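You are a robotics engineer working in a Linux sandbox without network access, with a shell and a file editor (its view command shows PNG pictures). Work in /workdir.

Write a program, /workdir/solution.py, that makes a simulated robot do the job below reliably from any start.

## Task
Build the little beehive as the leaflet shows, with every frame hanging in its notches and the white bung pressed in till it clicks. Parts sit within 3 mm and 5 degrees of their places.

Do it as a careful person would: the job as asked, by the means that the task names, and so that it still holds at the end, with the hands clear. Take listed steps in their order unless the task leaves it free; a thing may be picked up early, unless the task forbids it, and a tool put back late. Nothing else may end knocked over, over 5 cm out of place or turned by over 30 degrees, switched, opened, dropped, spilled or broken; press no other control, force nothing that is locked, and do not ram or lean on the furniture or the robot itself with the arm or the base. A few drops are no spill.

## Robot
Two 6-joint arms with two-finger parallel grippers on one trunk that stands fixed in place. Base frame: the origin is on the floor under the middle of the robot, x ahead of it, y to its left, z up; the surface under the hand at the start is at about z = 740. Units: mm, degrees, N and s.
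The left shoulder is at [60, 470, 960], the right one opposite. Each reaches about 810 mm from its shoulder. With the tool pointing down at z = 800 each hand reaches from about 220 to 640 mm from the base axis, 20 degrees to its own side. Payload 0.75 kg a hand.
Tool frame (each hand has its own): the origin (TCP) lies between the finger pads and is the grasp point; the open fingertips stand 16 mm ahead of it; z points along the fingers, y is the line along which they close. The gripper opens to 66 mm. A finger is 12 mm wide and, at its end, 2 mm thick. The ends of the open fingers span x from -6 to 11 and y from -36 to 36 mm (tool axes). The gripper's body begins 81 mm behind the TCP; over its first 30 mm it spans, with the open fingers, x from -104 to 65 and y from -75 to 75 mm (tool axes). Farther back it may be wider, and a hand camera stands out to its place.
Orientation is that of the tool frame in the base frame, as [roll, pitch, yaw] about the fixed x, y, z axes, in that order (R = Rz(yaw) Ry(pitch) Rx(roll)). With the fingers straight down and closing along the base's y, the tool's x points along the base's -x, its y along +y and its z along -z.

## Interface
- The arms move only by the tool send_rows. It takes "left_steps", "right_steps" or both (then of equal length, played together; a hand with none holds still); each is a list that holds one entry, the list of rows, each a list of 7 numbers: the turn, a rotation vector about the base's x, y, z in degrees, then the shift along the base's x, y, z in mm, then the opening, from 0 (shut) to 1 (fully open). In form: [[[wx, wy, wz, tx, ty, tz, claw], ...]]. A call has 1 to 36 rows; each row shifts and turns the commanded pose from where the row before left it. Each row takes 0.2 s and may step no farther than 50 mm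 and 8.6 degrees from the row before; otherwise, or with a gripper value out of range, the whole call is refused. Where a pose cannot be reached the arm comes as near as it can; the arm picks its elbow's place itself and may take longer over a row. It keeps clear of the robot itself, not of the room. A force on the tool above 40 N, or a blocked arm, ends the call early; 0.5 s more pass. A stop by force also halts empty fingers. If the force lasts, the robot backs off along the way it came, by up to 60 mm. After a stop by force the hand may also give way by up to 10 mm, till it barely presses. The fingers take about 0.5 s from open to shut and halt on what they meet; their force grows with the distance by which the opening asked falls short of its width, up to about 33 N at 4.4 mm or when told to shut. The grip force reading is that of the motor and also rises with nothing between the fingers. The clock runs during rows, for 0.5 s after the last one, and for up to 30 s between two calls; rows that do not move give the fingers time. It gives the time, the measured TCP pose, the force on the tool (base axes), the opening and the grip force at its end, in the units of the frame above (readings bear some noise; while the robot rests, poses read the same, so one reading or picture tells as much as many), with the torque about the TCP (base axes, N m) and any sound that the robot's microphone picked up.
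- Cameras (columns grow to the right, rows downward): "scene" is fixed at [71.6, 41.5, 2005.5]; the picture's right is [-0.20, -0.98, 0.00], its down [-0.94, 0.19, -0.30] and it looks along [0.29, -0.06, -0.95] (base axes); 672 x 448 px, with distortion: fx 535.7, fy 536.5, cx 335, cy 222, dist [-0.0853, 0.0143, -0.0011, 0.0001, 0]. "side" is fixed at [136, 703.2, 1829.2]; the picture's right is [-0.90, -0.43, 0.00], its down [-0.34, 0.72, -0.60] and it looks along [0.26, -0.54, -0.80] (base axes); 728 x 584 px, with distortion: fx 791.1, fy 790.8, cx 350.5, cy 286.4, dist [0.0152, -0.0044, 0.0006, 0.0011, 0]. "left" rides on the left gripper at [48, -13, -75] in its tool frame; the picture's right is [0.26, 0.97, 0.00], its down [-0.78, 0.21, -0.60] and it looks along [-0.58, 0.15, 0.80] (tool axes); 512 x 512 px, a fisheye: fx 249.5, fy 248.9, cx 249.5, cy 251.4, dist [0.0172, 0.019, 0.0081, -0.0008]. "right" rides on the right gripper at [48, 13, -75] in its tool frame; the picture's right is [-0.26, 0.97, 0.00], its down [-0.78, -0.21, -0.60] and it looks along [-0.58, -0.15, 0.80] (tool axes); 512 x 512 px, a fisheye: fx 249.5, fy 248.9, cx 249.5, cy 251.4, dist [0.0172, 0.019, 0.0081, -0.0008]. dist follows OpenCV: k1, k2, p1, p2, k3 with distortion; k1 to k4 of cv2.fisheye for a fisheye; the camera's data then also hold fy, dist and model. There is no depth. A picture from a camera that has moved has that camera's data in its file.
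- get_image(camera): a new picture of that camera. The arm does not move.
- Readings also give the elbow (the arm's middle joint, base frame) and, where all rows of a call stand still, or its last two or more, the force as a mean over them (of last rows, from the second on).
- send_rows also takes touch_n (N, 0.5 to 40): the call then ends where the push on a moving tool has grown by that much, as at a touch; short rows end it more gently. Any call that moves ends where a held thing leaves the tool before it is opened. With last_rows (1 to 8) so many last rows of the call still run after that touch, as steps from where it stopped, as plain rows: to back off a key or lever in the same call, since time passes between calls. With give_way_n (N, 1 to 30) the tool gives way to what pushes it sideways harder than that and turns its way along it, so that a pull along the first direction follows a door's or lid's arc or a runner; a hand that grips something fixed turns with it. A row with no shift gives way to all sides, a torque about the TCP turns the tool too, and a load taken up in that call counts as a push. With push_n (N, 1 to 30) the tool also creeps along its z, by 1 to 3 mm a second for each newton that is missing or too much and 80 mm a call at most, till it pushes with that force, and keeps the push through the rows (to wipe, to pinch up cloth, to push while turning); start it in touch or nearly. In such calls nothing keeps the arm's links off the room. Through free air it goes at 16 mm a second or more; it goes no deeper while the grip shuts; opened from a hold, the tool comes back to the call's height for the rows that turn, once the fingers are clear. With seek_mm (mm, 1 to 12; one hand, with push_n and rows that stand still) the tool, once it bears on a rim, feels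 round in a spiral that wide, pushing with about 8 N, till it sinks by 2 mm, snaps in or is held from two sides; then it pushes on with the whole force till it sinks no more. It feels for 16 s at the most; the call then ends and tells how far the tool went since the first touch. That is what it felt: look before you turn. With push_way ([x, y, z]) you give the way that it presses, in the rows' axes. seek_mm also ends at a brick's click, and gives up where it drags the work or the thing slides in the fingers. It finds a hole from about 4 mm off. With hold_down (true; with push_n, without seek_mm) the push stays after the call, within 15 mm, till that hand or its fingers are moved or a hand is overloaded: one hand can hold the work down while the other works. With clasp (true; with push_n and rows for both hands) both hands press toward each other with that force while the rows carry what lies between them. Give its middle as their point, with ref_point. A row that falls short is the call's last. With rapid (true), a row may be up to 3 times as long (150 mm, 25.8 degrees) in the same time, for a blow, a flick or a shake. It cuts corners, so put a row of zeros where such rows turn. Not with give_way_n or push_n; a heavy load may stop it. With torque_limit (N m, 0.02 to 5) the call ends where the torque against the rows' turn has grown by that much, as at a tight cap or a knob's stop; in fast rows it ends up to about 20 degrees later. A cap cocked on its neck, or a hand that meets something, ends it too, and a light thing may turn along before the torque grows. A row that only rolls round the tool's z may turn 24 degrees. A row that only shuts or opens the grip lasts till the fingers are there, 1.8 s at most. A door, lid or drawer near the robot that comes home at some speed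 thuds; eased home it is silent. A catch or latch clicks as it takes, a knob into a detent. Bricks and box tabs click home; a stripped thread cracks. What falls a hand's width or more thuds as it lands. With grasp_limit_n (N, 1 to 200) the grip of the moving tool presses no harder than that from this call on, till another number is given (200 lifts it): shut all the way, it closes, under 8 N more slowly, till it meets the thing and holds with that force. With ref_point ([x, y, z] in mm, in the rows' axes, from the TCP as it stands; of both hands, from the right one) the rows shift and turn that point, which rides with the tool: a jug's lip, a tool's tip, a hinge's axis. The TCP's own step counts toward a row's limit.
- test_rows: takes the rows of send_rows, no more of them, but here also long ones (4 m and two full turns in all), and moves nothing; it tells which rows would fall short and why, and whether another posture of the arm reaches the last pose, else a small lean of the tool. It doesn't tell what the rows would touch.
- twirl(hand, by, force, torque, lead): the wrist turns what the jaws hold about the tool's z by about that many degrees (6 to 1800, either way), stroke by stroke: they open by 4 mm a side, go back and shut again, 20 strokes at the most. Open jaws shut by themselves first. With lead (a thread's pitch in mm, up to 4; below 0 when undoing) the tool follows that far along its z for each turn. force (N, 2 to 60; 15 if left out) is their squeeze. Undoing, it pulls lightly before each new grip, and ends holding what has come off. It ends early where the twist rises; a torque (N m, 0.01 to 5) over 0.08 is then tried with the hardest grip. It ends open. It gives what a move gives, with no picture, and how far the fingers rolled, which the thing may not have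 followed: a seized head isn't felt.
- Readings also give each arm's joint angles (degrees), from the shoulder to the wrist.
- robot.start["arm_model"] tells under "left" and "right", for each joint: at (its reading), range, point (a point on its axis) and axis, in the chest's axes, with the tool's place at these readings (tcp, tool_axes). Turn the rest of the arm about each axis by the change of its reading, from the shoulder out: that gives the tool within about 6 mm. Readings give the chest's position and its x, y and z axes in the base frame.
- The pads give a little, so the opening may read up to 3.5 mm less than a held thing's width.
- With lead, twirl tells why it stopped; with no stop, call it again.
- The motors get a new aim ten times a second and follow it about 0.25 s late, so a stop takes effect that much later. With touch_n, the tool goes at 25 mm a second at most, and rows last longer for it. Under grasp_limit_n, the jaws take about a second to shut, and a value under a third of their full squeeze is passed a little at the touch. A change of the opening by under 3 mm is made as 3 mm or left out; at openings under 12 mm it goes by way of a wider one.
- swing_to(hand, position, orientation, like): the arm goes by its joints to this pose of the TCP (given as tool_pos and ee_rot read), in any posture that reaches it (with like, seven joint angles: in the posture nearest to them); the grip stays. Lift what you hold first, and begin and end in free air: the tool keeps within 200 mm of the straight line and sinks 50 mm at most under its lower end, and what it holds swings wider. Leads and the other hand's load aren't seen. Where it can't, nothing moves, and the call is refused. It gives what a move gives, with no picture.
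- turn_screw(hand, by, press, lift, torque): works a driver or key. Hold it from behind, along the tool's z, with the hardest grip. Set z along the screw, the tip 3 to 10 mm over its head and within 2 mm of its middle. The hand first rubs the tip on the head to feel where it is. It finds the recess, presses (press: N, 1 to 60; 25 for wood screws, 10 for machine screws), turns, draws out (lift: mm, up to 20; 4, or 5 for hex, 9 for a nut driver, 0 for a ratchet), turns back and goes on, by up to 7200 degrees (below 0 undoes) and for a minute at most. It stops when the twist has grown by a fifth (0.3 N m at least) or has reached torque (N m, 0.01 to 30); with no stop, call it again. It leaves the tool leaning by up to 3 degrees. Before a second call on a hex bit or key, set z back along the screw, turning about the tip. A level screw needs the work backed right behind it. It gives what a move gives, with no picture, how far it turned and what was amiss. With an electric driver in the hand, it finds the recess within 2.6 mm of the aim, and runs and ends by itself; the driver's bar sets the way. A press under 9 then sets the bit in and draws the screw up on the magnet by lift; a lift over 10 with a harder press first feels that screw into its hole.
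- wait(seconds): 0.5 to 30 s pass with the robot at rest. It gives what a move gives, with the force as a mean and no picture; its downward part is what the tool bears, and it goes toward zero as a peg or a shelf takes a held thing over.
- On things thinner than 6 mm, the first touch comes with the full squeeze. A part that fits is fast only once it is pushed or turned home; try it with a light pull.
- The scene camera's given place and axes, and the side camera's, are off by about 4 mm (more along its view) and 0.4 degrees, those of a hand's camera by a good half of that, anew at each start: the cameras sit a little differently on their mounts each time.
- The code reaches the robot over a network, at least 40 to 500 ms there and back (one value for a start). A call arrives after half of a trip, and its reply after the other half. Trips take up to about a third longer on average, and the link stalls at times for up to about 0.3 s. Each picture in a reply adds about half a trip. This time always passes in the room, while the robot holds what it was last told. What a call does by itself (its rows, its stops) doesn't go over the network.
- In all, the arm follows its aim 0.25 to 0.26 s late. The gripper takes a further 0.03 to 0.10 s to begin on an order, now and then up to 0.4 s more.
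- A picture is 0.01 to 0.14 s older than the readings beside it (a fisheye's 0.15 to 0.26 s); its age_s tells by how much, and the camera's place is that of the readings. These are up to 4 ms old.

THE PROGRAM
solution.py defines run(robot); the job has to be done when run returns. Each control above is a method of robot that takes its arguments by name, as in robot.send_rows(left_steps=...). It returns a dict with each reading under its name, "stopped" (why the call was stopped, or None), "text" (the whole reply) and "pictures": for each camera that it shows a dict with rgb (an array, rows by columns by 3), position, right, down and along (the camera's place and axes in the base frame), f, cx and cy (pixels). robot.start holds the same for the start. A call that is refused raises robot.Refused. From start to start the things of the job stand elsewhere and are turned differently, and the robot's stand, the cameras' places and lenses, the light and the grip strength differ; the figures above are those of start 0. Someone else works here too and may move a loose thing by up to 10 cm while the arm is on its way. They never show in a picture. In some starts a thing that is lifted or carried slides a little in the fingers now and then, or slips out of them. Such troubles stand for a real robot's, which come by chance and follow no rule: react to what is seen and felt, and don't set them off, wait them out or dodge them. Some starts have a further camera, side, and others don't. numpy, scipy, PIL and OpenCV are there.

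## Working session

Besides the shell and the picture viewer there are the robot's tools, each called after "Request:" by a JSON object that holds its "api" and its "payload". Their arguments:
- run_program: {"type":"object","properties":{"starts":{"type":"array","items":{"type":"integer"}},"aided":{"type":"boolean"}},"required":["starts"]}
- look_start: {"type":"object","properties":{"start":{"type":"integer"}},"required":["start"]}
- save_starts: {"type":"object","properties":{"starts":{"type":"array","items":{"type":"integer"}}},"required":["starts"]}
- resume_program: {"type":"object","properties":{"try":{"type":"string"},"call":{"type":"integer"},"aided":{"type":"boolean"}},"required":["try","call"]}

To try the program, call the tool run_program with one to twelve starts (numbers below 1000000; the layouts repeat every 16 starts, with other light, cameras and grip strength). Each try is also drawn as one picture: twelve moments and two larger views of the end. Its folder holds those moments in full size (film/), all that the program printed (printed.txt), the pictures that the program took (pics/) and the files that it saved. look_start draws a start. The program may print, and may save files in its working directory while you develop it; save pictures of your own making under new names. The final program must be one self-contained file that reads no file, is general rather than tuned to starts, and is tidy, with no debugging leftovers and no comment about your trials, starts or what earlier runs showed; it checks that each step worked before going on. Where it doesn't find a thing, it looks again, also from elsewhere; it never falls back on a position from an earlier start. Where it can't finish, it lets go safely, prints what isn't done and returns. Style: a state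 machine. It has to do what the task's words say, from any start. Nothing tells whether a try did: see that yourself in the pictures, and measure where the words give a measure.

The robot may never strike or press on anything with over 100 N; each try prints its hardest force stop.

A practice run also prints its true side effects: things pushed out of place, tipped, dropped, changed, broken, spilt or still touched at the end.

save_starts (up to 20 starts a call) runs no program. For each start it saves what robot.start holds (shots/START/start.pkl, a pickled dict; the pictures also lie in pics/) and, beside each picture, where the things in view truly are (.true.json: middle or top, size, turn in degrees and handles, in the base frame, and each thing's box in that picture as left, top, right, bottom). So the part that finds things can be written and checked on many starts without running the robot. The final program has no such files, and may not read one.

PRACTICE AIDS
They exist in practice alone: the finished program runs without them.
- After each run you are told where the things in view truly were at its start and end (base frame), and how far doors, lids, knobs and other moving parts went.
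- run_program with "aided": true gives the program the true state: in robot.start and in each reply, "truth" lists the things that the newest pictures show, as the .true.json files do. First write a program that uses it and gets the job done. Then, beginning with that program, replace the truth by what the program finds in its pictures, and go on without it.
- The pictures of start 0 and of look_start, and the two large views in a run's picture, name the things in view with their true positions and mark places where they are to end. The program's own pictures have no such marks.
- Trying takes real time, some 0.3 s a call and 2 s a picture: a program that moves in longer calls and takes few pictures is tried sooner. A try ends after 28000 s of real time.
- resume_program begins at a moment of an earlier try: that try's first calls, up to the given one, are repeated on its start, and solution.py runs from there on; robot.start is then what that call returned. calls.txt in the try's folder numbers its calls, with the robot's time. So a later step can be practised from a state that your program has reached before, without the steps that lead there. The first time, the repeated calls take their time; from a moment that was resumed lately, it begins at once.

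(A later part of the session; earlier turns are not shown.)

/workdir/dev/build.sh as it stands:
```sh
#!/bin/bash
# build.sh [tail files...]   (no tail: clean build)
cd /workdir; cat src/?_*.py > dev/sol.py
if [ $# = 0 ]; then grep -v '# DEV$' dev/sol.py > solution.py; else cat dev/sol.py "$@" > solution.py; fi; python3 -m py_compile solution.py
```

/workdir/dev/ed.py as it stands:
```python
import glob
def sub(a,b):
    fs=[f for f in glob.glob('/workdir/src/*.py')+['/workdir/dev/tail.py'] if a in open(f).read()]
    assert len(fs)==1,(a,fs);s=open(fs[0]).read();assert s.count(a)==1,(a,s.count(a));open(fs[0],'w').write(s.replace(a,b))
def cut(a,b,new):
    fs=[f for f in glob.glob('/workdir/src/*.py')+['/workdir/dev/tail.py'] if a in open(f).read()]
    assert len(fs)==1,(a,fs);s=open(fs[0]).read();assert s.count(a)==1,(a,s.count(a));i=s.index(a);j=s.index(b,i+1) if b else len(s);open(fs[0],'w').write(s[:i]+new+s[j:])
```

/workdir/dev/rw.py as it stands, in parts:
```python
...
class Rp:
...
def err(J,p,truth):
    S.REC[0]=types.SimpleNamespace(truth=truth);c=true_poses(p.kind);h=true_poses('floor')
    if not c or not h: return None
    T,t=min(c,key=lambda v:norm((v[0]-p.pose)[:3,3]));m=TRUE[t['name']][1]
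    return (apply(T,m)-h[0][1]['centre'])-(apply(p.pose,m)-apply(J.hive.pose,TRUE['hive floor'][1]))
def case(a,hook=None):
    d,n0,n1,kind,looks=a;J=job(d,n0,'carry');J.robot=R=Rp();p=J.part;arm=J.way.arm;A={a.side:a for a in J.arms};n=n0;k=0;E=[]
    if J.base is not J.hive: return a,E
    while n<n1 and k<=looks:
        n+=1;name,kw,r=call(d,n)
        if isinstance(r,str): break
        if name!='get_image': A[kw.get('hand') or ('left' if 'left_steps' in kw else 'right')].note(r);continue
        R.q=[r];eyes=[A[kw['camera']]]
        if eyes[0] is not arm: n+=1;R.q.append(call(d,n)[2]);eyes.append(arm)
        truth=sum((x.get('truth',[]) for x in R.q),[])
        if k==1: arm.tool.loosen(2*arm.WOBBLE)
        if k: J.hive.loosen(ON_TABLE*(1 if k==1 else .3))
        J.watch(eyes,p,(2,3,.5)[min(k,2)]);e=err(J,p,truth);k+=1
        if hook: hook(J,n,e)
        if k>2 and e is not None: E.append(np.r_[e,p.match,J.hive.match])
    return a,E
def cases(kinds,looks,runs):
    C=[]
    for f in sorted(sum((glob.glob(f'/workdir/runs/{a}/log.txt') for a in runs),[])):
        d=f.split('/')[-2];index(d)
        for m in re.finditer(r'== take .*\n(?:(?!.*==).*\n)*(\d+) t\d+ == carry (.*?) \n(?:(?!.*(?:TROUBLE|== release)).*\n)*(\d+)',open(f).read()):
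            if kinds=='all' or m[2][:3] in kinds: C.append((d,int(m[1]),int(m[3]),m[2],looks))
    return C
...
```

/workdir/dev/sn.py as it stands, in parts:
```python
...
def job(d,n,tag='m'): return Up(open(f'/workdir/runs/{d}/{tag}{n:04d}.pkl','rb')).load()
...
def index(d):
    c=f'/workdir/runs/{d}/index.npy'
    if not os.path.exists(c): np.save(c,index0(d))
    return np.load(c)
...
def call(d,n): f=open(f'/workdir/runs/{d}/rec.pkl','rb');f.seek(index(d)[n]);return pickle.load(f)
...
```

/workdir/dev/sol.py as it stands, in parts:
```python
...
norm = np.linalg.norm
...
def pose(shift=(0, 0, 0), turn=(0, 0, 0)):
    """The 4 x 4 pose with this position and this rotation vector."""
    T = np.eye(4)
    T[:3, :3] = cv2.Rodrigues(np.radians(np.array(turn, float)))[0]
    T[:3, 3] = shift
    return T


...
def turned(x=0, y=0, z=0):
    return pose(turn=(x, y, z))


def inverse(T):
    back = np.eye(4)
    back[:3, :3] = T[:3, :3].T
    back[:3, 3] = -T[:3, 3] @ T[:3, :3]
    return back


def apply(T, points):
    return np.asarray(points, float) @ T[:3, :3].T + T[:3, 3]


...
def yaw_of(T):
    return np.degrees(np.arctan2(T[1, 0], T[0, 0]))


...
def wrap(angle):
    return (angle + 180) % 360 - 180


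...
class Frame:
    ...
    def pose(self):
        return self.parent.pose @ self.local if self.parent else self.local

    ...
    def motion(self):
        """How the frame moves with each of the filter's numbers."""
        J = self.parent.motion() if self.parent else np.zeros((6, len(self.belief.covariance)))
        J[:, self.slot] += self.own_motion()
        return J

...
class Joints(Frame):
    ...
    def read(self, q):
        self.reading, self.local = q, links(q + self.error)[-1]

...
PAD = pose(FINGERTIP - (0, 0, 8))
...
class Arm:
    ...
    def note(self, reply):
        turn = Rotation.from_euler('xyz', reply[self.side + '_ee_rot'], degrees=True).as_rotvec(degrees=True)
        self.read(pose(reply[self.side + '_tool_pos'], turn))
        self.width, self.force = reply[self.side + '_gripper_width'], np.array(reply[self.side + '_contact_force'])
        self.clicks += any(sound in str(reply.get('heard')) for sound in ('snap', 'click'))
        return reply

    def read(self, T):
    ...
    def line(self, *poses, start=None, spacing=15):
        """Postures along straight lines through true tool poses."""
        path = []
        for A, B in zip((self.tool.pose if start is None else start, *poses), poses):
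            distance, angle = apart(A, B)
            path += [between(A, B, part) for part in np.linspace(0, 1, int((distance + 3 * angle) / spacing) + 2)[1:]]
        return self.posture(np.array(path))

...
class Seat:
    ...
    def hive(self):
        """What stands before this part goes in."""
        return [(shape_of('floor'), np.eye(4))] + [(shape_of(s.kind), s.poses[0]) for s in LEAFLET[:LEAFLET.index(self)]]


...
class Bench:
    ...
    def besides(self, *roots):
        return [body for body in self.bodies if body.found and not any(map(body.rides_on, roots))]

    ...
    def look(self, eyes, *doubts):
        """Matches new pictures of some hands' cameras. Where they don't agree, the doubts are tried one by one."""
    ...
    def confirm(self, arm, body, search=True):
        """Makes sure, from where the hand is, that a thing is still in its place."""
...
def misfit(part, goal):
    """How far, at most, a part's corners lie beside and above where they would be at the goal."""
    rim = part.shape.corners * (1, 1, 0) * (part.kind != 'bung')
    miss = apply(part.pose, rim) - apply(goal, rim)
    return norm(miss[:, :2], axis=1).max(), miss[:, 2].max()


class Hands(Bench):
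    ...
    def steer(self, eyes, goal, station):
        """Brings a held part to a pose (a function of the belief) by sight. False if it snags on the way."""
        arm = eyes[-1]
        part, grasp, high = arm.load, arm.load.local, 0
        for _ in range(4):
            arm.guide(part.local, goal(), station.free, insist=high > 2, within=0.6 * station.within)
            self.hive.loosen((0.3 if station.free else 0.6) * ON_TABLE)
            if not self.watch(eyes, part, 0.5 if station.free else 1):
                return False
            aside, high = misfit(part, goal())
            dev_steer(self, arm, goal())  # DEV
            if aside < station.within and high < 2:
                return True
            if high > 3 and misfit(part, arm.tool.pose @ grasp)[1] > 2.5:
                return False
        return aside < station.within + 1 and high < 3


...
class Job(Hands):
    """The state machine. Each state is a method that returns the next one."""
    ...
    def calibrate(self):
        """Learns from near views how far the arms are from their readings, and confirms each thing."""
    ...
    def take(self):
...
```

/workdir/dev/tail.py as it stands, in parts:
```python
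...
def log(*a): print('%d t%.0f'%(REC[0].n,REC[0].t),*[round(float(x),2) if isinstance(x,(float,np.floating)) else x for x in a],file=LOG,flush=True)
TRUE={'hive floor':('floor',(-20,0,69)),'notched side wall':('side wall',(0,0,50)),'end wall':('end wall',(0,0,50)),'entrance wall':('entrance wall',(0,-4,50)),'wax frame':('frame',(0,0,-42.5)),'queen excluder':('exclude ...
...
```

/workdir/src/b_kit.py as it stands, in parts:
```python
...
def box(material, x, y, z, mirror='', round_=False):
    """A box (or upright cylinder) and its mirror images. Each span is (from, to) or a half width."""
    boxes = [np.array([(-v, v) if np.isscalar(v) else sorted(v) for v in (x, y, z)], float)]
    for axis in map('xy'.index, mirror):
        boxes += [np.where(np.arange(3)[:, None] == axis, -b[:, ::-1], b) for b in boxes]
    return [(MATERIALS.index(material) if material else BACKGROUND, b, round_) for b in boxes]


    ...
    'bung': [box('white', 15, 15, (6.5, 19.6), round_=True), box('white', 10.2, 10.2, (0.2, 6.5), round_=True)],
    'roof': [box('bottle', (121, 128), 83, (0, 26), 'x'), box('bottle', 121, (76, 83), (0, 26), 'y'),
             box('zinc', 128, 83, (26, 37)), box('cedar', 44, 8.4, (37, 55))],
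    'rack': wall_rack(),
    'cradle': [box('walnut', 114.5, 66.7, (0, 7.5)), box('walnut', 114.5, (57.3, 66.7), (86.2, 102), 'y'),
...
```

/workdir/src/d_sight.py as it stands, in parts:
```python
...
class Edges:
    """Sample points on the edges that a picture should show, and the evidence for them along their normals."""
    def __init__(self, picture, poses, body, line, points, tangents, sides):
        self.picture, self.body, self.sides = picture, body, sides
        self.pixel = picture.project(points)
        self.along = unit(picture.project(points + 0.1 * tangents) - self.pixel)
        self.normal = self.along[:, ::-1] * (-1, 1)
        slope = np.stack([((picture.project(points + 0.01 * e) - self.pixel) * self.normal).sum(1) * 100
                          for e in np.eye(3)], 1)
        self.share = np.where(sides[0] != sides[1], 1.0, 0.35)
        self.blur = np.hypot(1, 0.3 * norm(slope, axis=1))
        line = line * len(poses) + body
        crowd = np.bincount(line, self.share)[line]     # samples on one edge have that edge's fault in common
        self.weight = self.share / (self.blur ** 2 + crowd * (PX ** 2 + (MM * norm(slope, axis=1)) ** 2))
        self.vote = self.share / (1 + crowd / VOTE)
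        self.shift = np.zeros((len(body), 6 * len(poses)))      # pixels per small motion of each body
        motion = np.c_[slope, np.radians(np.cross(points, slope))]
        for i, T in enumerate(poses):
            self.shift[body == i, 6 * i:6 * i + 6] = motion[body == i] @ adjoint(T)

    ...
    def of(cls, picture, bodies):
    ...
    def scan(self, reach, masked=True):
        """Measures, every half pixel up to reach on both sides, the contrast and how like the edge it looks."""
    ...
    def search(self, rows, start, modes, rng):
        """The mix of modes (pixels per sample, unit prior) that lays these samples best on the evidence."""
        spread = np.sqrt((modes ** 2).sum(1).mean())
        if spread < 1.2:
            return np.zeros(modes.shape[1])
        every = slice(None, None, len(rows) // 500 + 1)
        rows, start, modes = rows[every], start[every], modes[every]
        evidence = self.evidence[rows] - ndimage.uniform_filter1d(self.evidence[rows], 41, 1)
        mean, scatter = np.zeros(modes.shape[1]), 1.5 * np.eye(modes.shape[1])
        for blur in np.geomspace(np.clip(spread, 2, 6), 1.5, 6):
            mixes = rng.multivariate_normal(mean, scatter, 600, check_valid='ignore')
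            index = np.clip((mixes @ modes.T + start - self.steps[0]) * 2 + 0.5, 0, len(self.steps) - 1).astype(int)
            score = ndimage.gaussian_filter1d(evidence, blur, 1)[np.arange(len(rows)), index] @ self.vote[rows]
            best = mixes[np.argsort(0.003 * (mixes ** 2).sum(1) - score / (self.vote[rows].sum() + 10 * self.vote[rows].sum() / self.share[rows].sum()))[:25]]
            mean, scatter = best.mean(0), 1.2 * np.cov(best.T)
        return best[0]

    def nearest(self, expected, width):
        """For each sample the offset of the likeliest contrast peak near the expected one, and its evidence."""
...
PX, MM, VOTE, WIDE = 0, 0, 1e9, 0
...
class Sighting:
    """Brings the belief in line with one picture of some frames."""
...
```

```bash
cd /workdir/dev && export OMP_NUM_THREADS=1 OPENBLAS_NUM_THREADS=1; cat > r9.py <<'E'
"""r9.py run n0 looks params: trace of one case"""
from rw import *
d,n0,looks=sys.argv[1],int(sys.argv[2]),int(sys.argv[3]);exec(sys.argv[4],vars(S))
fit=Edges.fit;mb=Sighting.match_bodies;cur=[0]
def mb2(s,rng):
    cur[0]=[i for i,b in enumerate(s.frames) if isinstance(b.parent,Frame) and not isinstance(b.parent,Body)][0];i=cur[0];print(' sig',np.sqrt(np.diag(s.prior))[6*i:6*i+3],end='');mb(s,rng);print()
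def fit2(s,prior,motion,origin,widths):
    r=fit(s,prior,motion,origin,widths);i=cur[0];print(' ',motion[6*i:6*i+3] if len(widths)==2 else '',r[0][6*i:6*i+3],'%.2f'%r[3][i],end='');return r
Edges.fit=fit2;Sighting.match_bodies=mb2
case((d,n0,n0+100,'',looks),lambda J,n,e:print(n,'ERR',e))
E
python3 r9.py 020_start97 827 2 pass;python3 r9.py 020_start117 822 2 pass
```

```text
 sig [3.2 0.3 1.7]  [-0.0  0.0 -0.1] [ 0.1  0.1 -0.0] 0.71   [ 0.1  0.1 -0.0] 0.71
 sig [3.2 0.3 1.7]  [-0.0  0.1 -0.2] [ 0.1  0.1 -0.0] 0.71   [ 0.1  0.1 -0.0] 0.71
 sig [3.2 0.3 1.7]  [-0.1  0.1 -0.1] [ 0.1  0.1 -0.0] 0.71   [ 0.1  0.1 -0.0] 0.71
 sig [3.2 0.3 1.7]  [ 0.0  0.0 -0.1] [ 0.1  0.1 -0.0] 0.71   [ 0.1  0.1 -0.0] 0.71
 sig [3.2 0.3 1.7]  [-0.1  0.1 -0.1] [ 0.1  0.1 -0.0] 0.71   [ 0.1  0.1 -0.0] 0.71
828 ERR [-0.0 -0.2 -0.3]
 sig [4.8 1.2 2.5]  [-0.3 -0.1  0.5] [-0.6  2.5  0.6] 0.82   [-0.6  2.7  0.7] 0.80
 sig [0.9 0.2 0.7]  [ 0.4  0.1 -0.8] [ 0.3  0.1 -0.6] 0.70   [ 0.4  0.1 -0.6] 0.69
 sig [4.8 0.2 2.5]  [-0.4  0.2 -0.2] [-0.2  0.3 -0.1] 0.72   [-0.2  0.3 -0.1] 0.71
 sig [2.3 2.0 1.4]  [ 2.1  2.4 -2.7] [ 2.3  2.4 -2.6] 0.81   [ 2.3  2.4 -2.7] 0.80
833 ERR [ 3.8 -6.1 -1.4]
 sig [1.1 1.4 0.7]  [0.1 0.4 0.2] [-0.0 -0.1 -0.1] 0.74   [-0.0 -0.0 -0.0] 0.74
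 sig [0.8 0.2 0.6]  [0.0 0.0 0.0] [-0.4  0.1  0.4] 0.68   [-0.3  0.1  0.4] 0.68
839 ERR [ 3.4 -5.9 -1.8]
 sig [3.2 0.3 1.7]  [ 0.3  0.1 -0.0] [0.2 0.1 0.0] 0.61   [0.2 0.1 0.0] 0.60
 sig [7.0 0.3 3.7]  [ 0.5  0.1 -0.1] [0.2 0.1 0.0] 0.63   [0.3 0.1 0.0] 0.61
823 ERR [-1.0 -3.8 -3.3]
 sig [5.1 2.0 2.9]  [ 1.1 -1.5 -2.0] [ 2.4  0.2 -2.1] 0.53   [ 2.0  0.4 -2.2] 0.53
 sig [1.6 0.3 1.1]  [-0.9  0.1  1.5] [-1.1  0.1  1.6] 0.69   [-1.1  0.1  1.6] 0.74
 sig [4.7 0.3 2.5]  [ 0.4  0.1 -0.2] [ 0.1  0.1 -0.1] 0.74   [-0.0  0.1 -0.1] 0.75
 sig [2.0 2.0 1.5]  [ 0.5 -1.1 -2.1] [ 0.1  0.8 -2.1] 0.52   [-0.0  0.8 -2.2] 0.52
 sig [4.7 0.3 2.5]  [ 0.4  0.1 -0.2] [ 0.1  0.1 -0.1] 0.74   [-0.0  0.1 -0.1] 0.75
 sig [5.9 3.3 5.4]  [-0.7 -3.6 -2.7] [-0.1  0.4 -2.1] 0.53   [-0.0  0.6 -2.2] 0.51
 sig [7.5 3.3 5.9]  [-0.9 -3.4 -2.5] [-0.3  0.0 -2.1] 0.54   [-0.2  0.3 -2.2] 0.55
 sig [1.6 0.3 1.2]  [0.8 0.0 1.0] [0.3 0.1 1.2] 0.73   [0.3 0.1 1.2] 0.72
 sig [4.7 0.3 2.5]  [ 0.4  0.1 -0.1] [ 0.1  0.1 -0.1] 0.74   [-0.0  0.1 -0.1] 0.75
 sig [5.9 3.3 5.4]  [-1.6 -3.0 -2.4] [-0.2  0.4 -2.1] 0.53   [-0.1  0.6 -2.2] 0.51
 sig [7.5 3.3 5.9]  [ 0.8 -1.8 -2.1] [ 2.4  0.2 -2.1] 0.53   [ 2.0  0.3 -2.2] 0.53
 sig [1.6 0.3 1.2]  [-0.7  0.0  1.1] [-1.0  0.1  1.2] 0.72   [-1.0  0.1  1.2] 0.73
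 sig [7.8 0.3 4.1]  [ 0.4  0.1 -0.2] [ 0.1  0.1 -0.1] 0.74   [ 0.0  0.1 -0.1] 0.74
 sig [2.0 2.0 1.5]  [ 0.5 -1.0 -2.1] [ 0.1  0.8 -2.2] 0.52   [-0.0  0.8 -2.2] 0.52
829 ERR [ 3.1 -3.8 -0.2]
 sig [1.1 1.4 0.6]  [ 0.5 -0.9 -0.2] [ 0.5 -0.6 -0.2] 0.52   [ 0.2 -0.4 -0.3] 0.52
 sig [0.9 0.2 0.5]  [0.0 0.0 0.0] [-0.4  0.1  0.4] 0.75   [-0.4  0.1  0.4] 0.76
 sig [1.1 0.2 0.6]  [-0.2 -0.0  0.1] [-0.2  0.0  0.2] 0.76   [-0.3  0.0  0.2] 0.77
 sig [0.9 1.4 0.6]  [0.0 0.0 0.0] [ 0.3 -0.5 -0.3] 0.52   [ 0.1 -0.4 -0.3] 0.51
 sig [1.1 0.2 0.6]  [0.0 0.0 0.1] [-0.2  0.0  0.2] 0.76   [-0.3  0.0  0.2] 0.77
 sig [5.6 3.0 5.2]  [ 0.0 -0.3 -0.6] [ 0.6 -0.6 -0.3] 0.51   [ 0.4 -0.5 -0.4] 0.51
 sig [5.7 3.0 5.2]  [ 0.1 -0.9 -0.2] [ 0.7 -0.6 -0.2] 0.51   [ 0.5 -0.5 -0.3] 0.52
 sig [0.9 0.2 0.5]  [0.0 0.0 0.0] [-0.4  0.1  0.3] 0.76   [-0.4  0.1  0.3] 0.78
 sig [1.1 0.2 0.6]  [-0.1 -0.0  0.1] [-0.2  0.0  0.2] 0.76   [-0.3  0.0  0.2] 0.77
 sig [5.6 3.0 5.2]  [ 0.1 -0.3 -0.6] [ 0.6 -0.6 -0.3] 0.51   [ 0.3 -0.5 -0.4] 0.51
 sig [5.7 3.0 5.2]  [ 0.1 -0.9 -0.2] [ 0.7 -0.6 -0.2] 0.51   [ 0.5 -0.5 -0.3] 0.52
 sig [0.9 0.2 0.5]  [0.0 0.0 0.0] [-0.4  0.1  0.3] 0.76   [-0.4  0.1  0.3] 0.78
 sig [6.4 0.3 3.3]  [-0.2 -0.0  0.2] [-0.3  0.0  0.2] 0.76   [-0.3  0.0  0.2] 0.77
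 sig [1.2 1.4 0.6]  [0.0 0.0 0.0] [ 0.7 -0.5 -0.4] 0.51   [ 0.6 -0.4 -0.5] 0.51
832 ERR [ 2.7 -4.2  0.2]
```

```bash
cd /workdir/dev && export OMP_NUM_THREADS=1 OPENBLAS_NUM_THREADS=1; cat > r10.py <<'E'
"""residuals by model line in the watcher's pictures, with the part held at its true place"""
from rw import *
kind=sys.argv[1];init=Edges.__init__
def ini(s,picture,poses,body,line,points,tangents,sides): init(s,picture,poses,body,line,points,tangents,sides);s.P=points;s.T=tangents;s.poses=poses;s.line=line
Edges.__init__=ini;S.PX=S.MM=.3
def f(a):
    out=[];pic=Job.picture;pics=[]
    def pc(J,name): pics.append(pic(J,name));return pics[-1]
    Job.picture=pc
    def hook(J,n,e):
        if len(pics)<5 or e is None or norm(e[:2])>1.2: return
        B=J.besides();E=Edges.of(pics[-2],B);E.scan(5);off,worth=E.nearest(np.zeros(len(E.body)),np.full(len(E.body),2.5));i=B.index(J.part);T=inverse(E.poses[i]);eye=T[:3,3]
        for l in np.unique(E.line[E.body==i]):
            m=(E.body==i)&(E.line==l);g=m&(worth>.25)
            if m.sum()<3: continue
            p=apply(T,E.P[m]).mean(0)*np.r_[1,np.sign(eye[1]),1];t=abs(T[:3,:3]@E.T[m][0]).argmax();k=0 if t==2 else 2 if t==0 else 0
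            sl=E.shift[g,6*i+k]*(np.sign(p[0]) if k==0 else 1);p[0]=abs(p[0]);p[t]=0
            out.append(('xyz'[t]+str(np.round(p).astype(int)),m.sum(),g.sum(),np.median(off[g]/sl) if g.any() else np.nan,np.median(abs(sl)) if g.any() else np.nan))
    case(a,hook);Job.picture=pic;return out
K=collections.defaultdict(list)
for o in sum(mp.Pool(2).map(f,cases(kind,3,['017*','020*'])),[]): K[o[0]].append(o[1:])
for k,v in sorted(K.items()):
    v=np.array(v)
    if len(v)>3: print(k,'views',len(v),'n %.0f good %.0f  res %.2f sd %.2f px/mm %.1f'%(*v[:,:2].mean(0),np.nanmedian(v[:,2]),np.nanstd(v[:,2]),np.nanmedian(v[:,3])))
E
python3 r10.py roo
```

```text
x[  0 -83  37] views 27 n 13 good 7  res -0.05 sd 1.30 px/mm 0.7
x[ 0  8 37] views 27 n 20 good 19  res 0.17 sd 0.18 px/mm 1.1
x[ 0  8 55] views 27 n 15 good 14  res -0.63 sd 0.40 px/mm 1.1
x[ 0 -8 55] views 13 n 13 good 13  res -0.70 sd 0.27 px/mm 1.0
x[ 0 83  0] views 31 n 65 good 60  res -0.27 sd 0.34 px/mm 1.4
x[ 0 83 26] views 57 n 52 good 51  res 0.31 sd 0.25 px/mm 1.5
x[ 0 83 37] views 27 n 46 good 30  res -1.04 sd 0.30 px/mm 1.5
y[128   0  37] views 33 n 6 good 4  res -1.26 sd 8.03 px/mm 0.1
z[128  83   0] views 79 n 5 good 5  res -1.28 sd 0.80 px/mm 1.0
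z[44  8  0] views 50 n 4 good 4  res 0.10 sd 0.44 px/mm 1.0
```

```bash
cd /workdir/dev && export OMP_NUM_THREADS=1 OPENBLAS_NUM_THREADS=1; python3 - <<'E'
from ed import *
cut("""    'roof': [box('bottle'""","""    'rack': wall""","""    'roof': [box('bottle', (121, 127.5), 82.7, (0, 26.4), 'x'), box('bottle', 121, (76, 82.7), (0, 26.4), 'y'),
             box('zinc', 127.5, 82.7, (26.4, 36.7)), box('cedar', 44, 8.4, (36.7, 54.7))],
""")
s=open('rw.py').read()
s=s.replace("if kinds=='all' or m[2][:3] in kinds:","if (kinds=='all' or m[2][:3] in kinds) and not(m[2]=='roof' and any(c[0]==d and c[3]=='roof' for c in C)):")
s=s.replace('''    return (apply(T,m)-h[0][1]['centre'])-(apply(p.pose,m)-apply(J.hive.pose,TRUE['hive floor'][1]))''','''    b=apply(p.pose,m)-apply(J.hive.pose,TRUE['hive floor'][1])
    return (apply(T,m)-h[0][1]['centre'])-apply(turned(z=.6*wrap(h[0][1]['yaw']-yaw_of(J.hive.pose))),b)''')
open('rw.py','w').write(s)
E
./build.sh dev/tail.py; time python3 rw.py all 3 '017*,020*' 'pass' 'VOTE=10' 'PX=.2;MM=.2' 'WIDE=3' 'PX=.3;MM=.35' 'WIDE=0' 'PX=.1;MM=.1' > /tmp/o1.txt 2>&1; cat /tmp/o1.txt
```

```text
Still running in the background as job /tmp/bash_jobs.1000/f4d97f92b51e (pid 8346).
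```

```bash
cd /workdir/dev; ./lg 020_start109 290 362; ./lg 020_start98 150 238 | cut -c1-110; sleep 200; cat /tmp/o1.txt
```

```text
293 == carry gate
299 == insert gate
303 z112 [.1 -.7 -1.3 -.2 -.2 .3] hand [-.7 .4 -2.2] Fz .2 T-B [-.1 .9 -.7] tilt 1
306 z62 [.1 -.2 -.6 .2 .2 .1] hand [-.5 .5 -2.5] Fz 1.3 T-B [-.0 1.1 -.8] tilt 2
310 z42 [-.5 -.2 .9 -.1 -.1 -.1] hand [-.4 .6 -2.5] Fz -1.5 T-B [.5 1.1 -.4] tilt 2
313 z38 [-1.1 -.6 .8 .0 .4 .0] hand [-.3 .6 -2.6] Fz .1 T-B [.4 1.1 -.2] tilt 2
316 z26 [-1.5 .5 9.7 .5 .6 .1] hand [-.2 .6 -2.6] Fz 9.9 T-B [.7 1.0 -.3] tilt 1
319 z26 [-1.3 .5 9.5 .3 .7 .3] hand [-.2 .6 -2.7] Fz 19.5 T-B [.9 .3 -.1] tilt 1
320 >> {'stopped': 'stopped in row 6 (left hand): the force on the tool passed its limit at 40 N (the readings are from after the stop); the commanded pose is now the measure
320 TROUBLE the left arm stopped: stopped in row 6 (left hand): the force on the tool passed its limit at 40 N (the readings are from after the stop); the commanded pose is n
320 == recover gate
326 == carry gate
331 == insert gate
334 z112 [-.1 .5 1.9 .2 .2 .1] hand [-.4 .8 -2.6] Fz -1.6 T-B [.9 .5 .1] tilt 1
337 z112 [-1.0 -.6 .7 -.0 .5 .2] hand [-.5 .9 -2.6] Fz .9 T-B [.6 .3 -.7] tilt 1
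342 z62 [-.3 .8 .6 .3 -.2 .3] hand [-.3 .9 -2.8] Fz -1.5 T-B [1.1 .1 .0] tilt 2
346 z42 [-.1 -.1 -.7 .1 .0 .0] hand [-.3 .8 -2.6] Fz -1.0 T-B [1.4 .7 .3] tilt 2
349 z38 [1.1 -.8 .7 .1 .0 .1] hand [-.3 .8 -2.7] Fz -.4 T-B [1.0 1.0 -.1] tilt 2
352 z26 [.2 -.1 1.3 .3 -.3 -.1] hand [-.1 .7 -2.9] Fz .6 T-B [1.3 .3 .1] tilt 1
355 z0 [.2 -.4 .2 -.1 -.5 -.0] hand [-.2 .7 -2.7] Fz 4.4 T-B [1.1 .2 -.3] tilt 1
355 == release gate
358 == check gate
361 CHECK gate [.1 -.7 -1.1 .6 .1 .2] T-B [1.4 -.4 1.2] tilt 2
361 == choose gate
362 plan 1 [461.6 49.7 -110.3]
362 == take feeder right grip [2.8 .0 89.0] tilt 20 lean 0 slide .0 cost .0
152 == carry side wall
158 == insert side wall
163 z140 [-.1 .0 -.3 .0 .3 -.1] hand [-.2 .1 1.0] Fz -1.0 T-B [.9 .1 .4] tilt 4
168 z127 [.9 1.8 -.0 .2 .1 .5] hand [-.1 .3 .8] Fz -2.6 T-B [1.0 .1 .5] tilt 4
172 z127 [1.1 .4 .2 -.2 .1 -.1] hand [-.1 .2 .7] Fz -1.3 T-B [.4 .3 .3] tilt 4
176 z125 [-.0 .2 -.0 -.0 .3 .1] hand [-.2 .1 .7] Fz -3.1 T-B [.5 -.1 .6] tilt 4
179 z112 [.8 -.2 2.0 .2 -.8 -.1] hand [-.8 -.2 -.3] Fz -3.7 T-B [-1.0 -.5 -1.0] tilt 3
185 z140 [-1.4 -.3 -.9 .0 .9 .1] hand [-.5 -.2 .3] Fz -4.7 T-B [.0 -.4 .1] tilt 3
188 z140 [-.8 -.1 -.0 -.4 .9 -.0] hand [-.3 -.0 .8] Fz -3.1 T-B [.7 -.3 .1] tilt 3
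192 z127 [.7 .5 .8 .2 -.1 -.0] hand [-.3 -.0 .9] Fz .2 T-B [-.2 -.0 .8] tilt 4
197 z125 [.5 .4 .9 .0 .5 .1] hand [-.3 -.1 .9] Fz -1.3 T-B [-.2 -.2 .6] tilt 4
200 z112 [2.6 .5 3.7 .3 -2.8 .2] hand [-.6 -.4 -1.9] Fz 1.0 T-B [-.6 -.2 -.6] tilt 5
204 z140 [-.7 .3 -1.2 .0 .4 .1] hand [-.3 -.3 -1.2] Fz -1.6 T-B [.3 -.3 .3] tilt 3
207 z127 [.3 -.4 -.3 -.1 .2 -.2] hand [-.3 -.3 -.9] Fz .7 T-B [-.3 -.7 -.2] tilt 4
211 z125 [.1 .1 1.0 -.2 .8 .0] hand [-.2 -.3 -1.1] Fz -1.0 T-B [.2 -.6 -.4] tilt 3
214 z125 [.5 .2 1.2 -.2 .7 .1] hand [-.1 -.3 -1.1] Fz -3.4 T-B [-.1 -.7 .3] tilt 3
220 z125 [.2 -.2 .1 -.1 -.1 -.0] hand [-.2 -.3 -1.2] Fz -1.2 T-B [.8 -.1 .5] tilt 4
223 z112 [.4 -.0 .1 .3 -.8 .1] hand [-.5 -.7 -2.0] Fz -4.6 T-B [-.1 .0 -1.1] tilt 3
226 z88 [-.7 -.1 -.5 .3 .1 .1] hand [-.6 -.6 -2.0] Fz -3.4 T-B [-1.2 -.3 -.5] tilt 0
229 z45 [-.5 -.1 -.5 .1 .1 -.0] hand [-.6 -.6 -2.0] Fz .2 T-B [-.6 -.7 -.5] tilt 0
232 z30 [-.8 -.1 -.1 .2 .4 -.0] hand [-.7 -.5 -1.7] Fz .8 T-B [-.4 -.8 -.9] tilt 0
232 == release side wall
235 == check side wall
238 CHECK side wall [-.8 1.0 .3 .1 -.3 -.2] T-B [-.6 -.2 -.3] tilt 0
238 == choose side wall
pass n252 rms 0.88 >1.5:12 >2.2:2 match 0.77 0.76 | sid 0.70 end 0.93 ent 0.94 gat 1.07 fee 0.76 exc 0.62 fra 0.78 cro 0.73 bun 1.13 roo 1.35
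    020/117:822roo3.5 017/72:762bun2.2 020/102:595fra1.9 020/96:448gat1.7 017/79:194end1.7 020/103:100sid1.7 020/105:812roo1.7 020/100:649bun1.6
VOTE=10 n252 rms 0.88 >1.5:11 >2.2:1 match 0.77 0.76 | sid 0.70 end 0.93 ent 0.94 gat 1.07 fee 0.76 exc 0.63 fra 0.78 cro 0.74 bun 1.13 roo 1.35
    020/117:822roo3.5 017/72:762bun2.2 020/102:595fra1.9 020/96:448gat1.7 017/79:194end1.7 020/105:812roo1.7 020/103:100sid1.7 020/100:649bun1.6
PX=.2;MM=.2 n252 rms 0.82 >1.5:13 >2.2:1 match 0.75 0.76 | sid 0.67 end 0.96 ent 0.98 gat 0.97 fee 0.93 exc 0.70 fra 0.76 cro 0.64 bun 0.98 roo 0.86
    017/79:411fee2.3 020/102:595fra1.9 017/72:762bun1.8 020/117:822roo1.8 020/109:184end1.7 020/103:620fra1.7 017/69:271ent1.7 020/100:649bun1.6
WIDE=3 n252 rms 0.78 >1.5:8 >2.2:0 match 0.77 0.76 | sid 0.65 end 0.91 ent 0.95 gat 0.93 fee 0.71 exc 0.66 fra 0.76 cro 0.61 bun 0.98 roo 0.70
    020/102:595fra1.9 020/103:100sid1.7 017/72:762bun1.7 020/109:184end1.6 017/79:194end1.6 020/96:448gat1.5 020/100:649bun1.5 020/105:731bun1.5
PX=.3;MM=.35 n252 rms 0.78 >1.5:6 >2.2:0 match 0.76 0.75 | sid 0.67 end 0.90 ent 0.96 gat 0.90 fee 0.73 exc 0.69 fra 0.76 cro 0.60 bun 0.93 roo 0.69
    020/102:595fra1.9 020/103:100sid1.7 017/72:762bun1.6 017/79:625fra1.6 020/109:184end1.5 020/100:649bun1.5 020/99:349fee1.5 020/97:456exc1.5
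WIDE=0 n252 rms 0.85 >1.5:15 >2.2:2 match 0.73 0.76 | sid 0.68 end 1.00 ent 1.06 gat 0.97 fee 0.96 exc 0.73 fra 0.77 cro 0.66 bun 0.97 roo 0.95
    020/117:822roo2.5 017/79:411fee2.4 017/69:271ent1.9 017/72:762bun1.8 020/102:595fra1.7 020/103:100sid1.7 020/97:456exc1.6 020/100:649bun1.6
PX=.1;MM=.1 n252 rms 0.85 >1.5:11 >2.2:2 match 0.77 0.76 | sid 0.69 end 0.92 ent 0.94 gat 1.01 fee 0.74 exc 0.63 fra 0.78 cro 0.67 bun 1.15 roo 1.18
    020/117:822roo3.6 017/72:762bun2.7 020/102:595fra1.8 017/79:194end1.7 020/103:620fra1.7 020/109:184end1.7 020/96:448gat1.6 020/103:100sid1.6
```

```bash
cd /workdir/dev && export OMP_NUM_THREADS=1 OPENBLAS_NUM_THREADS=1; python3 - <<'E'
from ed import *
sub('''        self.vote = self.share / (1 + crowd / VOTE)
''','')
sub('''index] @ self.vote[rows]''','''index] @ self.share[rows]''')
sub('''score / (self.vote[rows].sum() + 10 * self.vote[rows].sum() / self.share[rows].sum()))''','''score / (self.share[rows].sum() + 10))''')
sub('''            if high > 3 and misfit(part, arm.tool.pose @ grasp)[1] > 2.5:''','''            if high > 3 and (misfit(part, arm.tool.pose @ grasp)[1] > 2.5 or arm.force[2] > 12):''')
E
./build.sh dev/tail.py; cat bw.py; head -c 1500 d2.py
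```

```text
"""benchmark of watch(): bw.py perturbation"""
from sn import *
import glob,multiprocessing as mp,re
pert=float(sys.argv[1]);step=int(sys.argv[2]) if len(sys.argv)>2 else 3
exec(os.environ.get('X',''))
class Fake:
    def __init__(s,calls): s.c={c[1]['camera']:c[2] for c in calls}
    def get_image(s,camera): return s.c[camera]
def one(a):
    d,n=a;C=[call(d,n-1),call(d,n)]
    if C[0][0]!='get_image' or C[1][0]!='get_image': return
    J=job(d,n-1);J.robot=Fake(C);arm=J.way.arm;p=arm.load
    for x in J.arms: x.calibrated=True
    tr=[t for c in C for t in c[2].get('truth',[])];S.REC[0]=type('R',(),{'truth':tr});S.JOB[0]=J
    rng=np.random.default_rng(n);ref=p.local;J.rng=rng
    if pert:
        p.local=PAD@pose(pert*rng.normal(size=3)*(2,0,2),(0,pert*3*rng.normal(),0))@inverse(PAD)@p.local
    ok=J.watch(J.eyes,p,3);c=true_poses(p.kind);h=true_poses('floor')
    if not c or not h: return
    T,t=min(c,key=lambda v:norm((v[0]-p.pose)[:3,3]));m=TRUE[t['name']][1];e=apply(inverse(h[0][0])@T,m)-apply(inverse(J.hive.pose)@p.pose,m)
    return p.kind,d,n,norm(e),p.match,ok
A=[(d.split('/')[-1],int(l.split()[0])) for d in sorted(glob.glob('/workdir/runs/01[3-9]*')) if '013_start49' not in d for l in open(d+'/log.txt') if ' steer ' in l][::step]
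import time;t0=time.time();R=[r for r in mp.Pool(2).map(one,A,10) if r]
for k in dict.fromkeys(r[0] for r in R):
    X=np.array([r[3:] for r in R if r[0]==k],float);print(f'{k[:4]} n{len(X)} err {np.median(X[:,0]):.2f} bad {(X[:,0]>2.6).sum()} m {np.percentile(X[:,1],10):.2f}/{np.median(X[:,1]):.2f} no {(X[:,2]==0).sum()}',end=' | ')
print('\n',' '.join(f'{r[1][1:3]}/{r[1][9:]}:{r[2]}:{r[0][:3]}={r[3]:.0f}' for r in R if r[3]>2.6 or not r[5]),f'{time.time()-t0:.0f}s')
"""finder test: d2.py cam (start|run)..."""
import sys,os,pickle,time,multiprocessing as mp,types
sys.path[:0]=['/workdir','/workdir/dev'];import fit0,rec
os.makedirs('/tmp/sim',exist_ok=True);os.chdir('/tmp/sim');import solution as S;from solution import *;os.chdir('/workdir/dev')
KIND={'side':'side wall','end':'end wall','entrance':'entrance wall','crown':'crown board'}
def setup(s,cam):
    if s.isdigit(): st=pickle.load(open(f'../shots/{s}/start.pkl','rb'));shot=st['pictures'].get(cam);n=int(s)
    else:
        f=open(f'../runs/{s}/rec.pkl','rb');R=[pickle.load(f) for _ in range(6)];st=R[0][2];shot=next((r[2]['pictures'][cam] for r in R if r[1].get('camera')==cam),None);n=int(s.split('start')[1])
    if shot is None: return None,None,None
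    B=Bench(types.SimpleNamespace(start=st));return B,Picture(shot,B.cameras[cam]),{KIND.get(k,k):T for k,T in fit0.world(fit0.truth(n if n<32 else n%16))}
def job(a):
    s,cam=a;t0=time.time();B,pic,W=setup(s,cam);sc={}
    if B is None: return
    S.dev_find=lambda root,res:(sc.__setitem__(root.kind,res),res)[1];S.dev_match=lambda *a:0
    B.find(pic,B.roots());out=f'{s}'
    for b in B.roots():
        k=b.kind;r=sc[k];v=f'{k[:3]}({max([x[0] for x in r]+[0]):.1f},{B.agreement(b):.1f})'
        if k in W:
            c=apply(inverse(pic.camera.pose)@W[k],skin(k,20));vis=pic.shows(c).mean()
            dy=wrap(yaw_of(b.pose)-yaw_of(W[k]));dy=0 if k=='bung' else wrap(2*dy)/2 if k in('roof','feeder') else dy;d=norm((b.pose-W[k])[:2,3])
```

```bash
cd /workdir/dev && export OMP_NUM_THREADS=1 OPENBLAS_NUM_THREADS=1; python3 - <<'E'
s=open('rw.py').read()
s=s.replace("        if k==1: arm.tool","        if k==getattr(S,'PK',-1): g=np.random.default_rng(n);p.local=PAD@pose(S.PERT*g.normal(size=3)*(2,0,2),(0,S.PERT*3*g.normal(),0))@inverse(PAD)@p.local\n        if k==1: arm.tool")
open('rw.py','w').write(s)
E
cat > rc.py <<'E'
"""replays the calibration's looks and the confirmations before each take"""
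from rw import *
def f(a):
    d,tag,n0,n1=a;J=job(d,n0,tag);J.robot=R=Rp();A={a.side:a for a in J.arms};o=[];k=0
    for n in range(n0+1,n1+1):
        name,kw,r=call(d,n)
        if name!='get_image': A[kw.get('hand') or ('left' if 'left_steps' in kw else 'right')].note(r);continue
        R.q=[r]
        if kw['camera'] not in A: break
        arm=A[kw['camera']]
        if tag=='calibrate': J.look([arm]);o.append(arm.camera.match)
        else:
            try: J.confirm(arm,J.part,not k)
            except Setback as e: return a,[-1]
            k+=1;o.append(J.part.match)
            if k==2: break
    return a,o
C=[];D=[]
for p in sorted(glob.glob('/workdir/runs/017*/log.txt')+glob.glob('/workdir/runs/020*/log.txt')):
    d=p.split('/')[-2];L=open(p).read();C+=[(d,'calibrate',int(m[1]),int(m[2])) for m in re.finditer(r'(\d+) t\d+ == calibrate.*\n(?:(?!.*==).*\n)*(\d+)',L)]
    D+=[(d,'take',int(m[1]),int(m[2])) for m in re.finditer(r'(\d+) t\d+ == take.*\n(?:(?!.*==).*\n)*(\d+)',L)]
for v in sys.argv[1:]:
    exec(v,vars(S))
    for X in C,D:
        R=mp.Pool(2).map(f,X,1);m=np.concatenate([r[1] for r in R]);print(v,X[0][1],len(m),np.percentile(100*m,(0,2,10,50)),' '.join(f'{a[0][9:]}:{a[2]}={min(o):.2f}' for a,o in sorted(R,key=lambda r:min(r[1]))[:6]),flush=True)
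E
(python3 rc.py pass 'PX=MM=.25;WIDE=3'; python3 rw.py all 3 '020_start1[01]*' 'PK=1;PERT=1.5' 'PK=2' 'PX=MM=.25;WIDE=3;PK=1' 'PK=2') > /tmp/o1.txt 2>&1; cat /tmp/o1.txt
```

```text
pass calibrate 120 [ 0.0  0.0 47.8 73.7] 103:4=0.00 110:4=0.00 98:4=0.43 105:4=0.47 72:4=0.48 117:4=0.50
pass take 535 [-100.0   59.5   70.7   86.2] 103:355=-1.00 117:1004=0.47 69:785=0.47 117:1137=0.48 117:1300=0.55 75:38=0.55
PX=MM=.25;WIDE=3 calibrate 120 [ 0.0  0.0 46.7 71.8] 72:4=0.00 103:4=0.00 110:4=0.00 98:4=0.40 105:4=0.49 117:4=0.49
PX=MM=.25;WIDE=3 take 534 [-100.0   60.0   69.8   85.7] 72:745=-1.00 103:355=-1.00 69:785=0.47 117:1004=0.48 117:1300=0.53 117:1137=0.53
PK=1;PERT=1.5 n98 rms 1.25 >1.5:7 >2.2:3 match 0.77 0.76 | sid 0.80 end 0.94 ent 2.70 gat 0.98 fee 0.88 exc 0.68 fra 1.12 cro 0.83 bun 1.08 roo 1.84
    020/100:231ent6.7 020/117:822roo4.0 020/102:595fra3.8 020/100:649bun1.8 020/103:100sid1.7 020/109:184end1.6 020/103:620fra1.6 020/105:812roo1.4
PK=2 n98 rms 1.72 >1.5:17 >2.2:8 match 0.75 0.76 | sid 1.63 end 1.18 ent 2.23 gat 1.04 fee 1.01 exc 0.73 fra 1.19 cro 0.78 bun 1.79 roo 4.19
    020/117:822roo10.1 020/100:231ent5.2 020/100:132sid4.4 020/102:595fra4.4 020/103:856bun3.4 020/105:135sid3.3 020/102:860roo2.7 020/109:828roo2.6
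PX=MM=.25;WIDE=3;PK=1 n98 rms 1.11 >1.5:5 >2.2:2 match 0.77 0.76 | sid 0.72 end 0.95 ent 2.65 gat 0.84 fee 0.84 exc 0.72 fra 1.04 cro 0.74 bun 0.96 roo 0.74
    020/100:231ent6.6 020/102:595fra3.3 020/103:100sid1.7 020/100:649bun1.6 020/109:184end1.6 020/102:297ent1.3 020/102:635fra1.3 020/117:707cro1.2
PK=2 n98 rms 1.21 >1.5:13 >2.2:6 match 0.75 0.76 | sid 1.43 end 0.91 ent 1.07 gat 1.12 fee 0.91 exc 0.72 fra 1.14 cro 0.65 bun 1.74 roo 1.82
    020/117:822roo3.9 020/103:856bun3.5 020/105:135sid3.3 020/102:595fra3.0 020/100:563fra2.9 020/100:132sid2.4 020/109:135sid2.1 020/109:828roo1.9
```

```bash
sleep 240; cat /tmp/o1.txt
```

```text
pass calibrate 120 [ 0.0  0.0 47.8 73.7] 103:4=0.00 110:4=0.00 98:4=0.43 105:4=0.47 72:4=0.48 117:4=0.50
pass take 535 [-100.0   59.5   70.7   86.2] 103:355=-1.00 117:1004=0.47 69:785=0.47 117:1137=0.48 117:1300=0.55 75:38=0.55
PX=MM=.25;WIDE=3 calibrate 120 [ 0.0  0.0 46.7 71.8] 72:4=0.00 103:4=0.00 110:4=0.00 98:4=0.40 105:4=0.49 117:4=0.49
PX=MM=.25;WIDE=3 take 534 [-100.0   60.0   69.8   85.7] 72:745=-1.00 103:355=-1.00 69:785=0.47 117:1004=0.48 117:1300=0.53 117:1137=0.53
PK=1;PERT=1.5 n98 rms 1.25 >1.5:7 >2.2:3 match 0.77 0.76 | sid 0.80 end 0.94 ent 2.70 gat 0.98 fee 0.88 exc 0.68 fra 1.12 cro 0.83 bun 1.08 roo 1.84
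    020/100:231ent6.7 020/117:822roo4.0 020/102:595fra3.8 020/100:649bun1.8 020/103:100sid1.7 020/109:184end1.6 020/103:620fra1.6 020/105:812roo1.4
PK=2 n98 rms 1.72 >1.5:17 >2.2:8 match 0.75 0.76 | sid 1.63 end 1.18 ent 2.23 gat 1.04 fee 1.01 exc 0.73 fra 1.19 cro 0.78 bun 1.79 roo 4.19
    020/117:822roo10.1 020/100:231ent5.2 020/100:132sid4.4 020/102:595fra4.4 020/103:856bun3.4 020/105:135sid3.3 020/102:860roo2.7 020/109:828roo2.6
PX=MM=.25;WIDE=3;PK=1 n98 rms 1.11 >1.5:5 >2.2:2 match 0.77 0.76 | sid 0.72 end 0.95 ent 2.65 gat 0.84 fee 0.84 exc 0.72 fra 1.04 cro 0.74 bun 0.96 roo 0.74
    020/100:231ent6.6 020/102:595fra3.3 020/103:100sid1.7 020/100:649bun1.6 020/109:184end1.6 020/102:297ent1.3 020/102:635fra1.3 020/117:707cro1.2
PK=2 n98 rms 1.21 >1.5:13 >2.2:6 match 0.75 0.76 | sid 1.43 end 0.91 ent 1.07 gat 1.12 fee 0.91 exc 0.72 fra 1.14 cro 0.65 bun 1.74 roo 1.82
    020/117:822roo3.9 020/103:856bun3.5 020/105:135sid3.3 020/102:595fra3.0 020/100:563fra2.9 020/100:132sid2.4 020/109:135sid2.1 020/109:828roo1.9
```

```bash
cd /workdir/dev && export OMP_NUM_THREADS=1 OPENBLAS_NUM_THREADS=1; ./lg 017_start72 0 24 a | cut -c1-130;  ./lg 020_start103 4 27 a| cut -c1-130; ./lg 020_start110 4 27 a| cut -c1-130; ./lg 017_start72 745 762 a| cut -c1-130
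```

```text
0 == survey None
3 look scene.8 lea.9 roo.5 rac.7 sid.8 sid.9 end.9 ent.7 cra.8 fra.6 fra.8 fra.8 fra.7 exc.9 cro.9 fee.8 flo.8 blo.9 gat.7 bun1.0
4 look side.8 lea.9 roo.9 rac.8 sid.9 end.4 ent.8 cra.8 fra.8 fra.7 fra.7 fra.7 exc.8 cro.9 fee.6 flo.8 blo.9 gat.7 bun1.0
4 == calibrate None
6 look left.5 lea.6 rac.1 end.2 ent.6 cra.5 fra.7 exc.7 flo.5 blo.5 gat.1
8 look left.7 lea.2 roo.4 rac.8 sid.8 sid.9 end.9 ent1.0 cra.8 fra.5 fra.8 fra.8 fra.8 exc.8 cro.9 fee.6 flo.5 blo.3 gat.5 bun.7
10 look right.5 lea.5 roo.4 flo.5
13 look right.1 lea.1 roo.0 rac.1 sid.0 end.2 ent.3 cra.1 exc.2 cro.1 fee.3 flo.1 blo.4 bun.3
16 look right.9 lea.9 roo.8 cro.9
19 look right.8 lea.7 roo.9 rac.6 end.6 ent.7 cra.7 exc.8 cro.9 fee.6 flo.7 blo.7
22 look right.8 lea.5 roo.8 rac.9 cro.9 fee.8 flo.8 blo.9 gat.7
24 look left.7 lea.4 rac.7 sid.8 flo.8 bun1.0
24 == choose None
4 look side.8 lea.8 roo.8 rac.7 sid.9 sid.9 end.9 ent.8 cra.9 fra.8 fra.8 fra.8 cro.9 fee.7 flo.7 blo.9 gat.7 bun1.0
4 == calibrate None
6 look left.0 lea.8 roo.8 rac.7 sid.9 sid.9 end.9 ent.8 cra.9 fra.8 fra.8 fra.8 cro.9 fee.7 flo.7 blo.9 gat.7 bun1.0
8 look left.8 lea.3 roo.7 rac.8 sid.8 sid.8 end.4 ent.7 cra.9 fra.9 fra.9 fra.8 fra.9 exc.9 cro1.0 fee.5 flo.2
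11 look left.6 lea.2 rac.7 sid.3 sid.5 end.9 ent.9 cra.8 fra.6 fra.6 fra.5 fra.6 exc1.0 flo.1 blo.9 gat.9 bun.9
13 look right.0 lea.2 rac.7 sid.3 sid.5 end.9 ent.9 cra.8 fra.6 fra.6 fra.5 fra.6 exc1.0 flo.1 blo.9 gat.9 bun.9
15 look right.0 lea.2 rac.7 sid.3 sid.5 end.9 ent.9 cra.8 fra.6 fra.6 fra.5 fra.6 exc1.0 flo.1 blo.9 gat.9 bun.9
17 look right.5 lea.4 rac.7 sid.7 sid.9 end.8 ent.8 cra.9 fra.8 fra.5 exc.9 cro.2 fee.9 flo.1 blo.9 gat.8 bun.6
20 look right.8 roo.9 cro.2
23 look right.4 lea.2 roo.6 rac.4 sid.5 end.1 cro.7 flo.2
25 look right.1 lea.1 rac.2 sid.2 sid.2 end.2 ent.3 cra.1 fee.5 flo.1 blo.1 bun.0
25 look right.6 lea.5 rac.3 sid.2 sid.5 end.2 ent.3 cra.2 fee.5 flo.7 blo.1
27 look left.7 lea.6 rac.7 sid.1 sid.8 end1.0 ent.8 cra.7 exc1.0 flo.4 blo.8 gat.8 bun.8
27 == choose None
4 look side.9 lea.9 roo.9 rac.9 sid1.0 end1.0 ent.6 cra.8 fra.9 fra.9 fra.9 fra.9 exc.8 cro1.0 fee.7 flo.7 blo.8
4 == calibrate None
6 look left.0 lea.9 roo.9 rac.9 sid1.0 end1.0 ent.6 cra.8 fra.9 fra.9 fra.9 fra.9 exc.8 cro1.0 fee.7 flo.7 blo.8
8 look left.7 lea.5 roo.6 rac.6 sid.8 sid.8 end.9 ent.8 cra.6 fra.6 fra.8 fra.9 fra.9 exc.8 cro.8 fee.8 flo.2 bun.8
11 look left.6 lea.7 rac.7 sid.7 sid.8 end.8 cra.8 exc.9 flo.0 blo.9 gat.8
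13 look right.0 lea.7 rac.7 sid.7 sid.8 end.8 cra.8 exc.9 flo.0 blo.9 gat.8
15 look right.7 lea.3 roo.9 rac.6 sid.7 end1.0 ent.7 cra.7 exc.9 cro1.0 fee.9 flo.1 blo.8 gat.5 bun.9
17 look right.6 lea.6 rac.7 sid.5 sid1.0 end.7 ent.8 cra.9 exc.9 cro1.0 fee.9 flo.1 blo.9 gat.9 bun1.0
19 look right.5 lea.6 roo.8 rac.5 sid.6 end.9 ent.7 cra.7 fra.9 exc.9 cro1.0 fee.9 flo.1 blo.9 gat.7 bun.7
21 look right.3 lea.7 roo.0 rac.6 ent.8 cra.7 fra.9 fra.6 fra.8 fra.7 flo.1 blo.9
21 BADFIND floor [.47, .47, .45, .4, .44] [-6.1 -16.1 .0 .0 .0 103.1]
21 look right.3 lea.7 roo.1 rac.6 ent.9 cra.7 fra.9 fra.6 fra.8 fra.7 flo.1 blo.9
24 look scene.9 lea1.0 roo1.0 rac.9 sid.9 sid.9 end.8 ent.7 cra.9 fra.7 fra.8 fra.9 fra.8 exc.9 cro.8 fee.6 flo.8 blo1.0 gat.7 bun
26 look right.8 lea.7 roo.8 rac.6 sid.6 sid.8 cra.9 exc.7 fee.1 flo.8 blo.8 gat.7
26 == choose None
27 look scene.9 lea1.0 roo1.0 rac.9 sid.9 sid.9 end.8 ent.7 cra.9 fra.7 fra.8 fra.9 fra.8 exc.9 cro.9 fee.6 flo.8 blo.9 gat.7 bun1
27 plan 65 [605.9 -51.0 87.6] sid->(536,29,88) sid->(506,49,245) gat->(506,29,-107)
27 == slide_hive bung
745 look scene.8 lea1.0 roo.5 rac.9 sid1.0 cra.9 cro.9 flo.8 blo.9 bun.8
745 plan 1 [487.7 -4.3 -102.3]
745 == take bung left grip [9.8 -.0 27.0] tilt 50 lean 0 slide .0 cost .4
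748 look left.6 lea.3 ent.5 flo.7 bun.8
755 look left.5 lea.3 flo.6 bun.7
759 look left.6 lea.7 flo.4 bun.7
762 == carry bung
```

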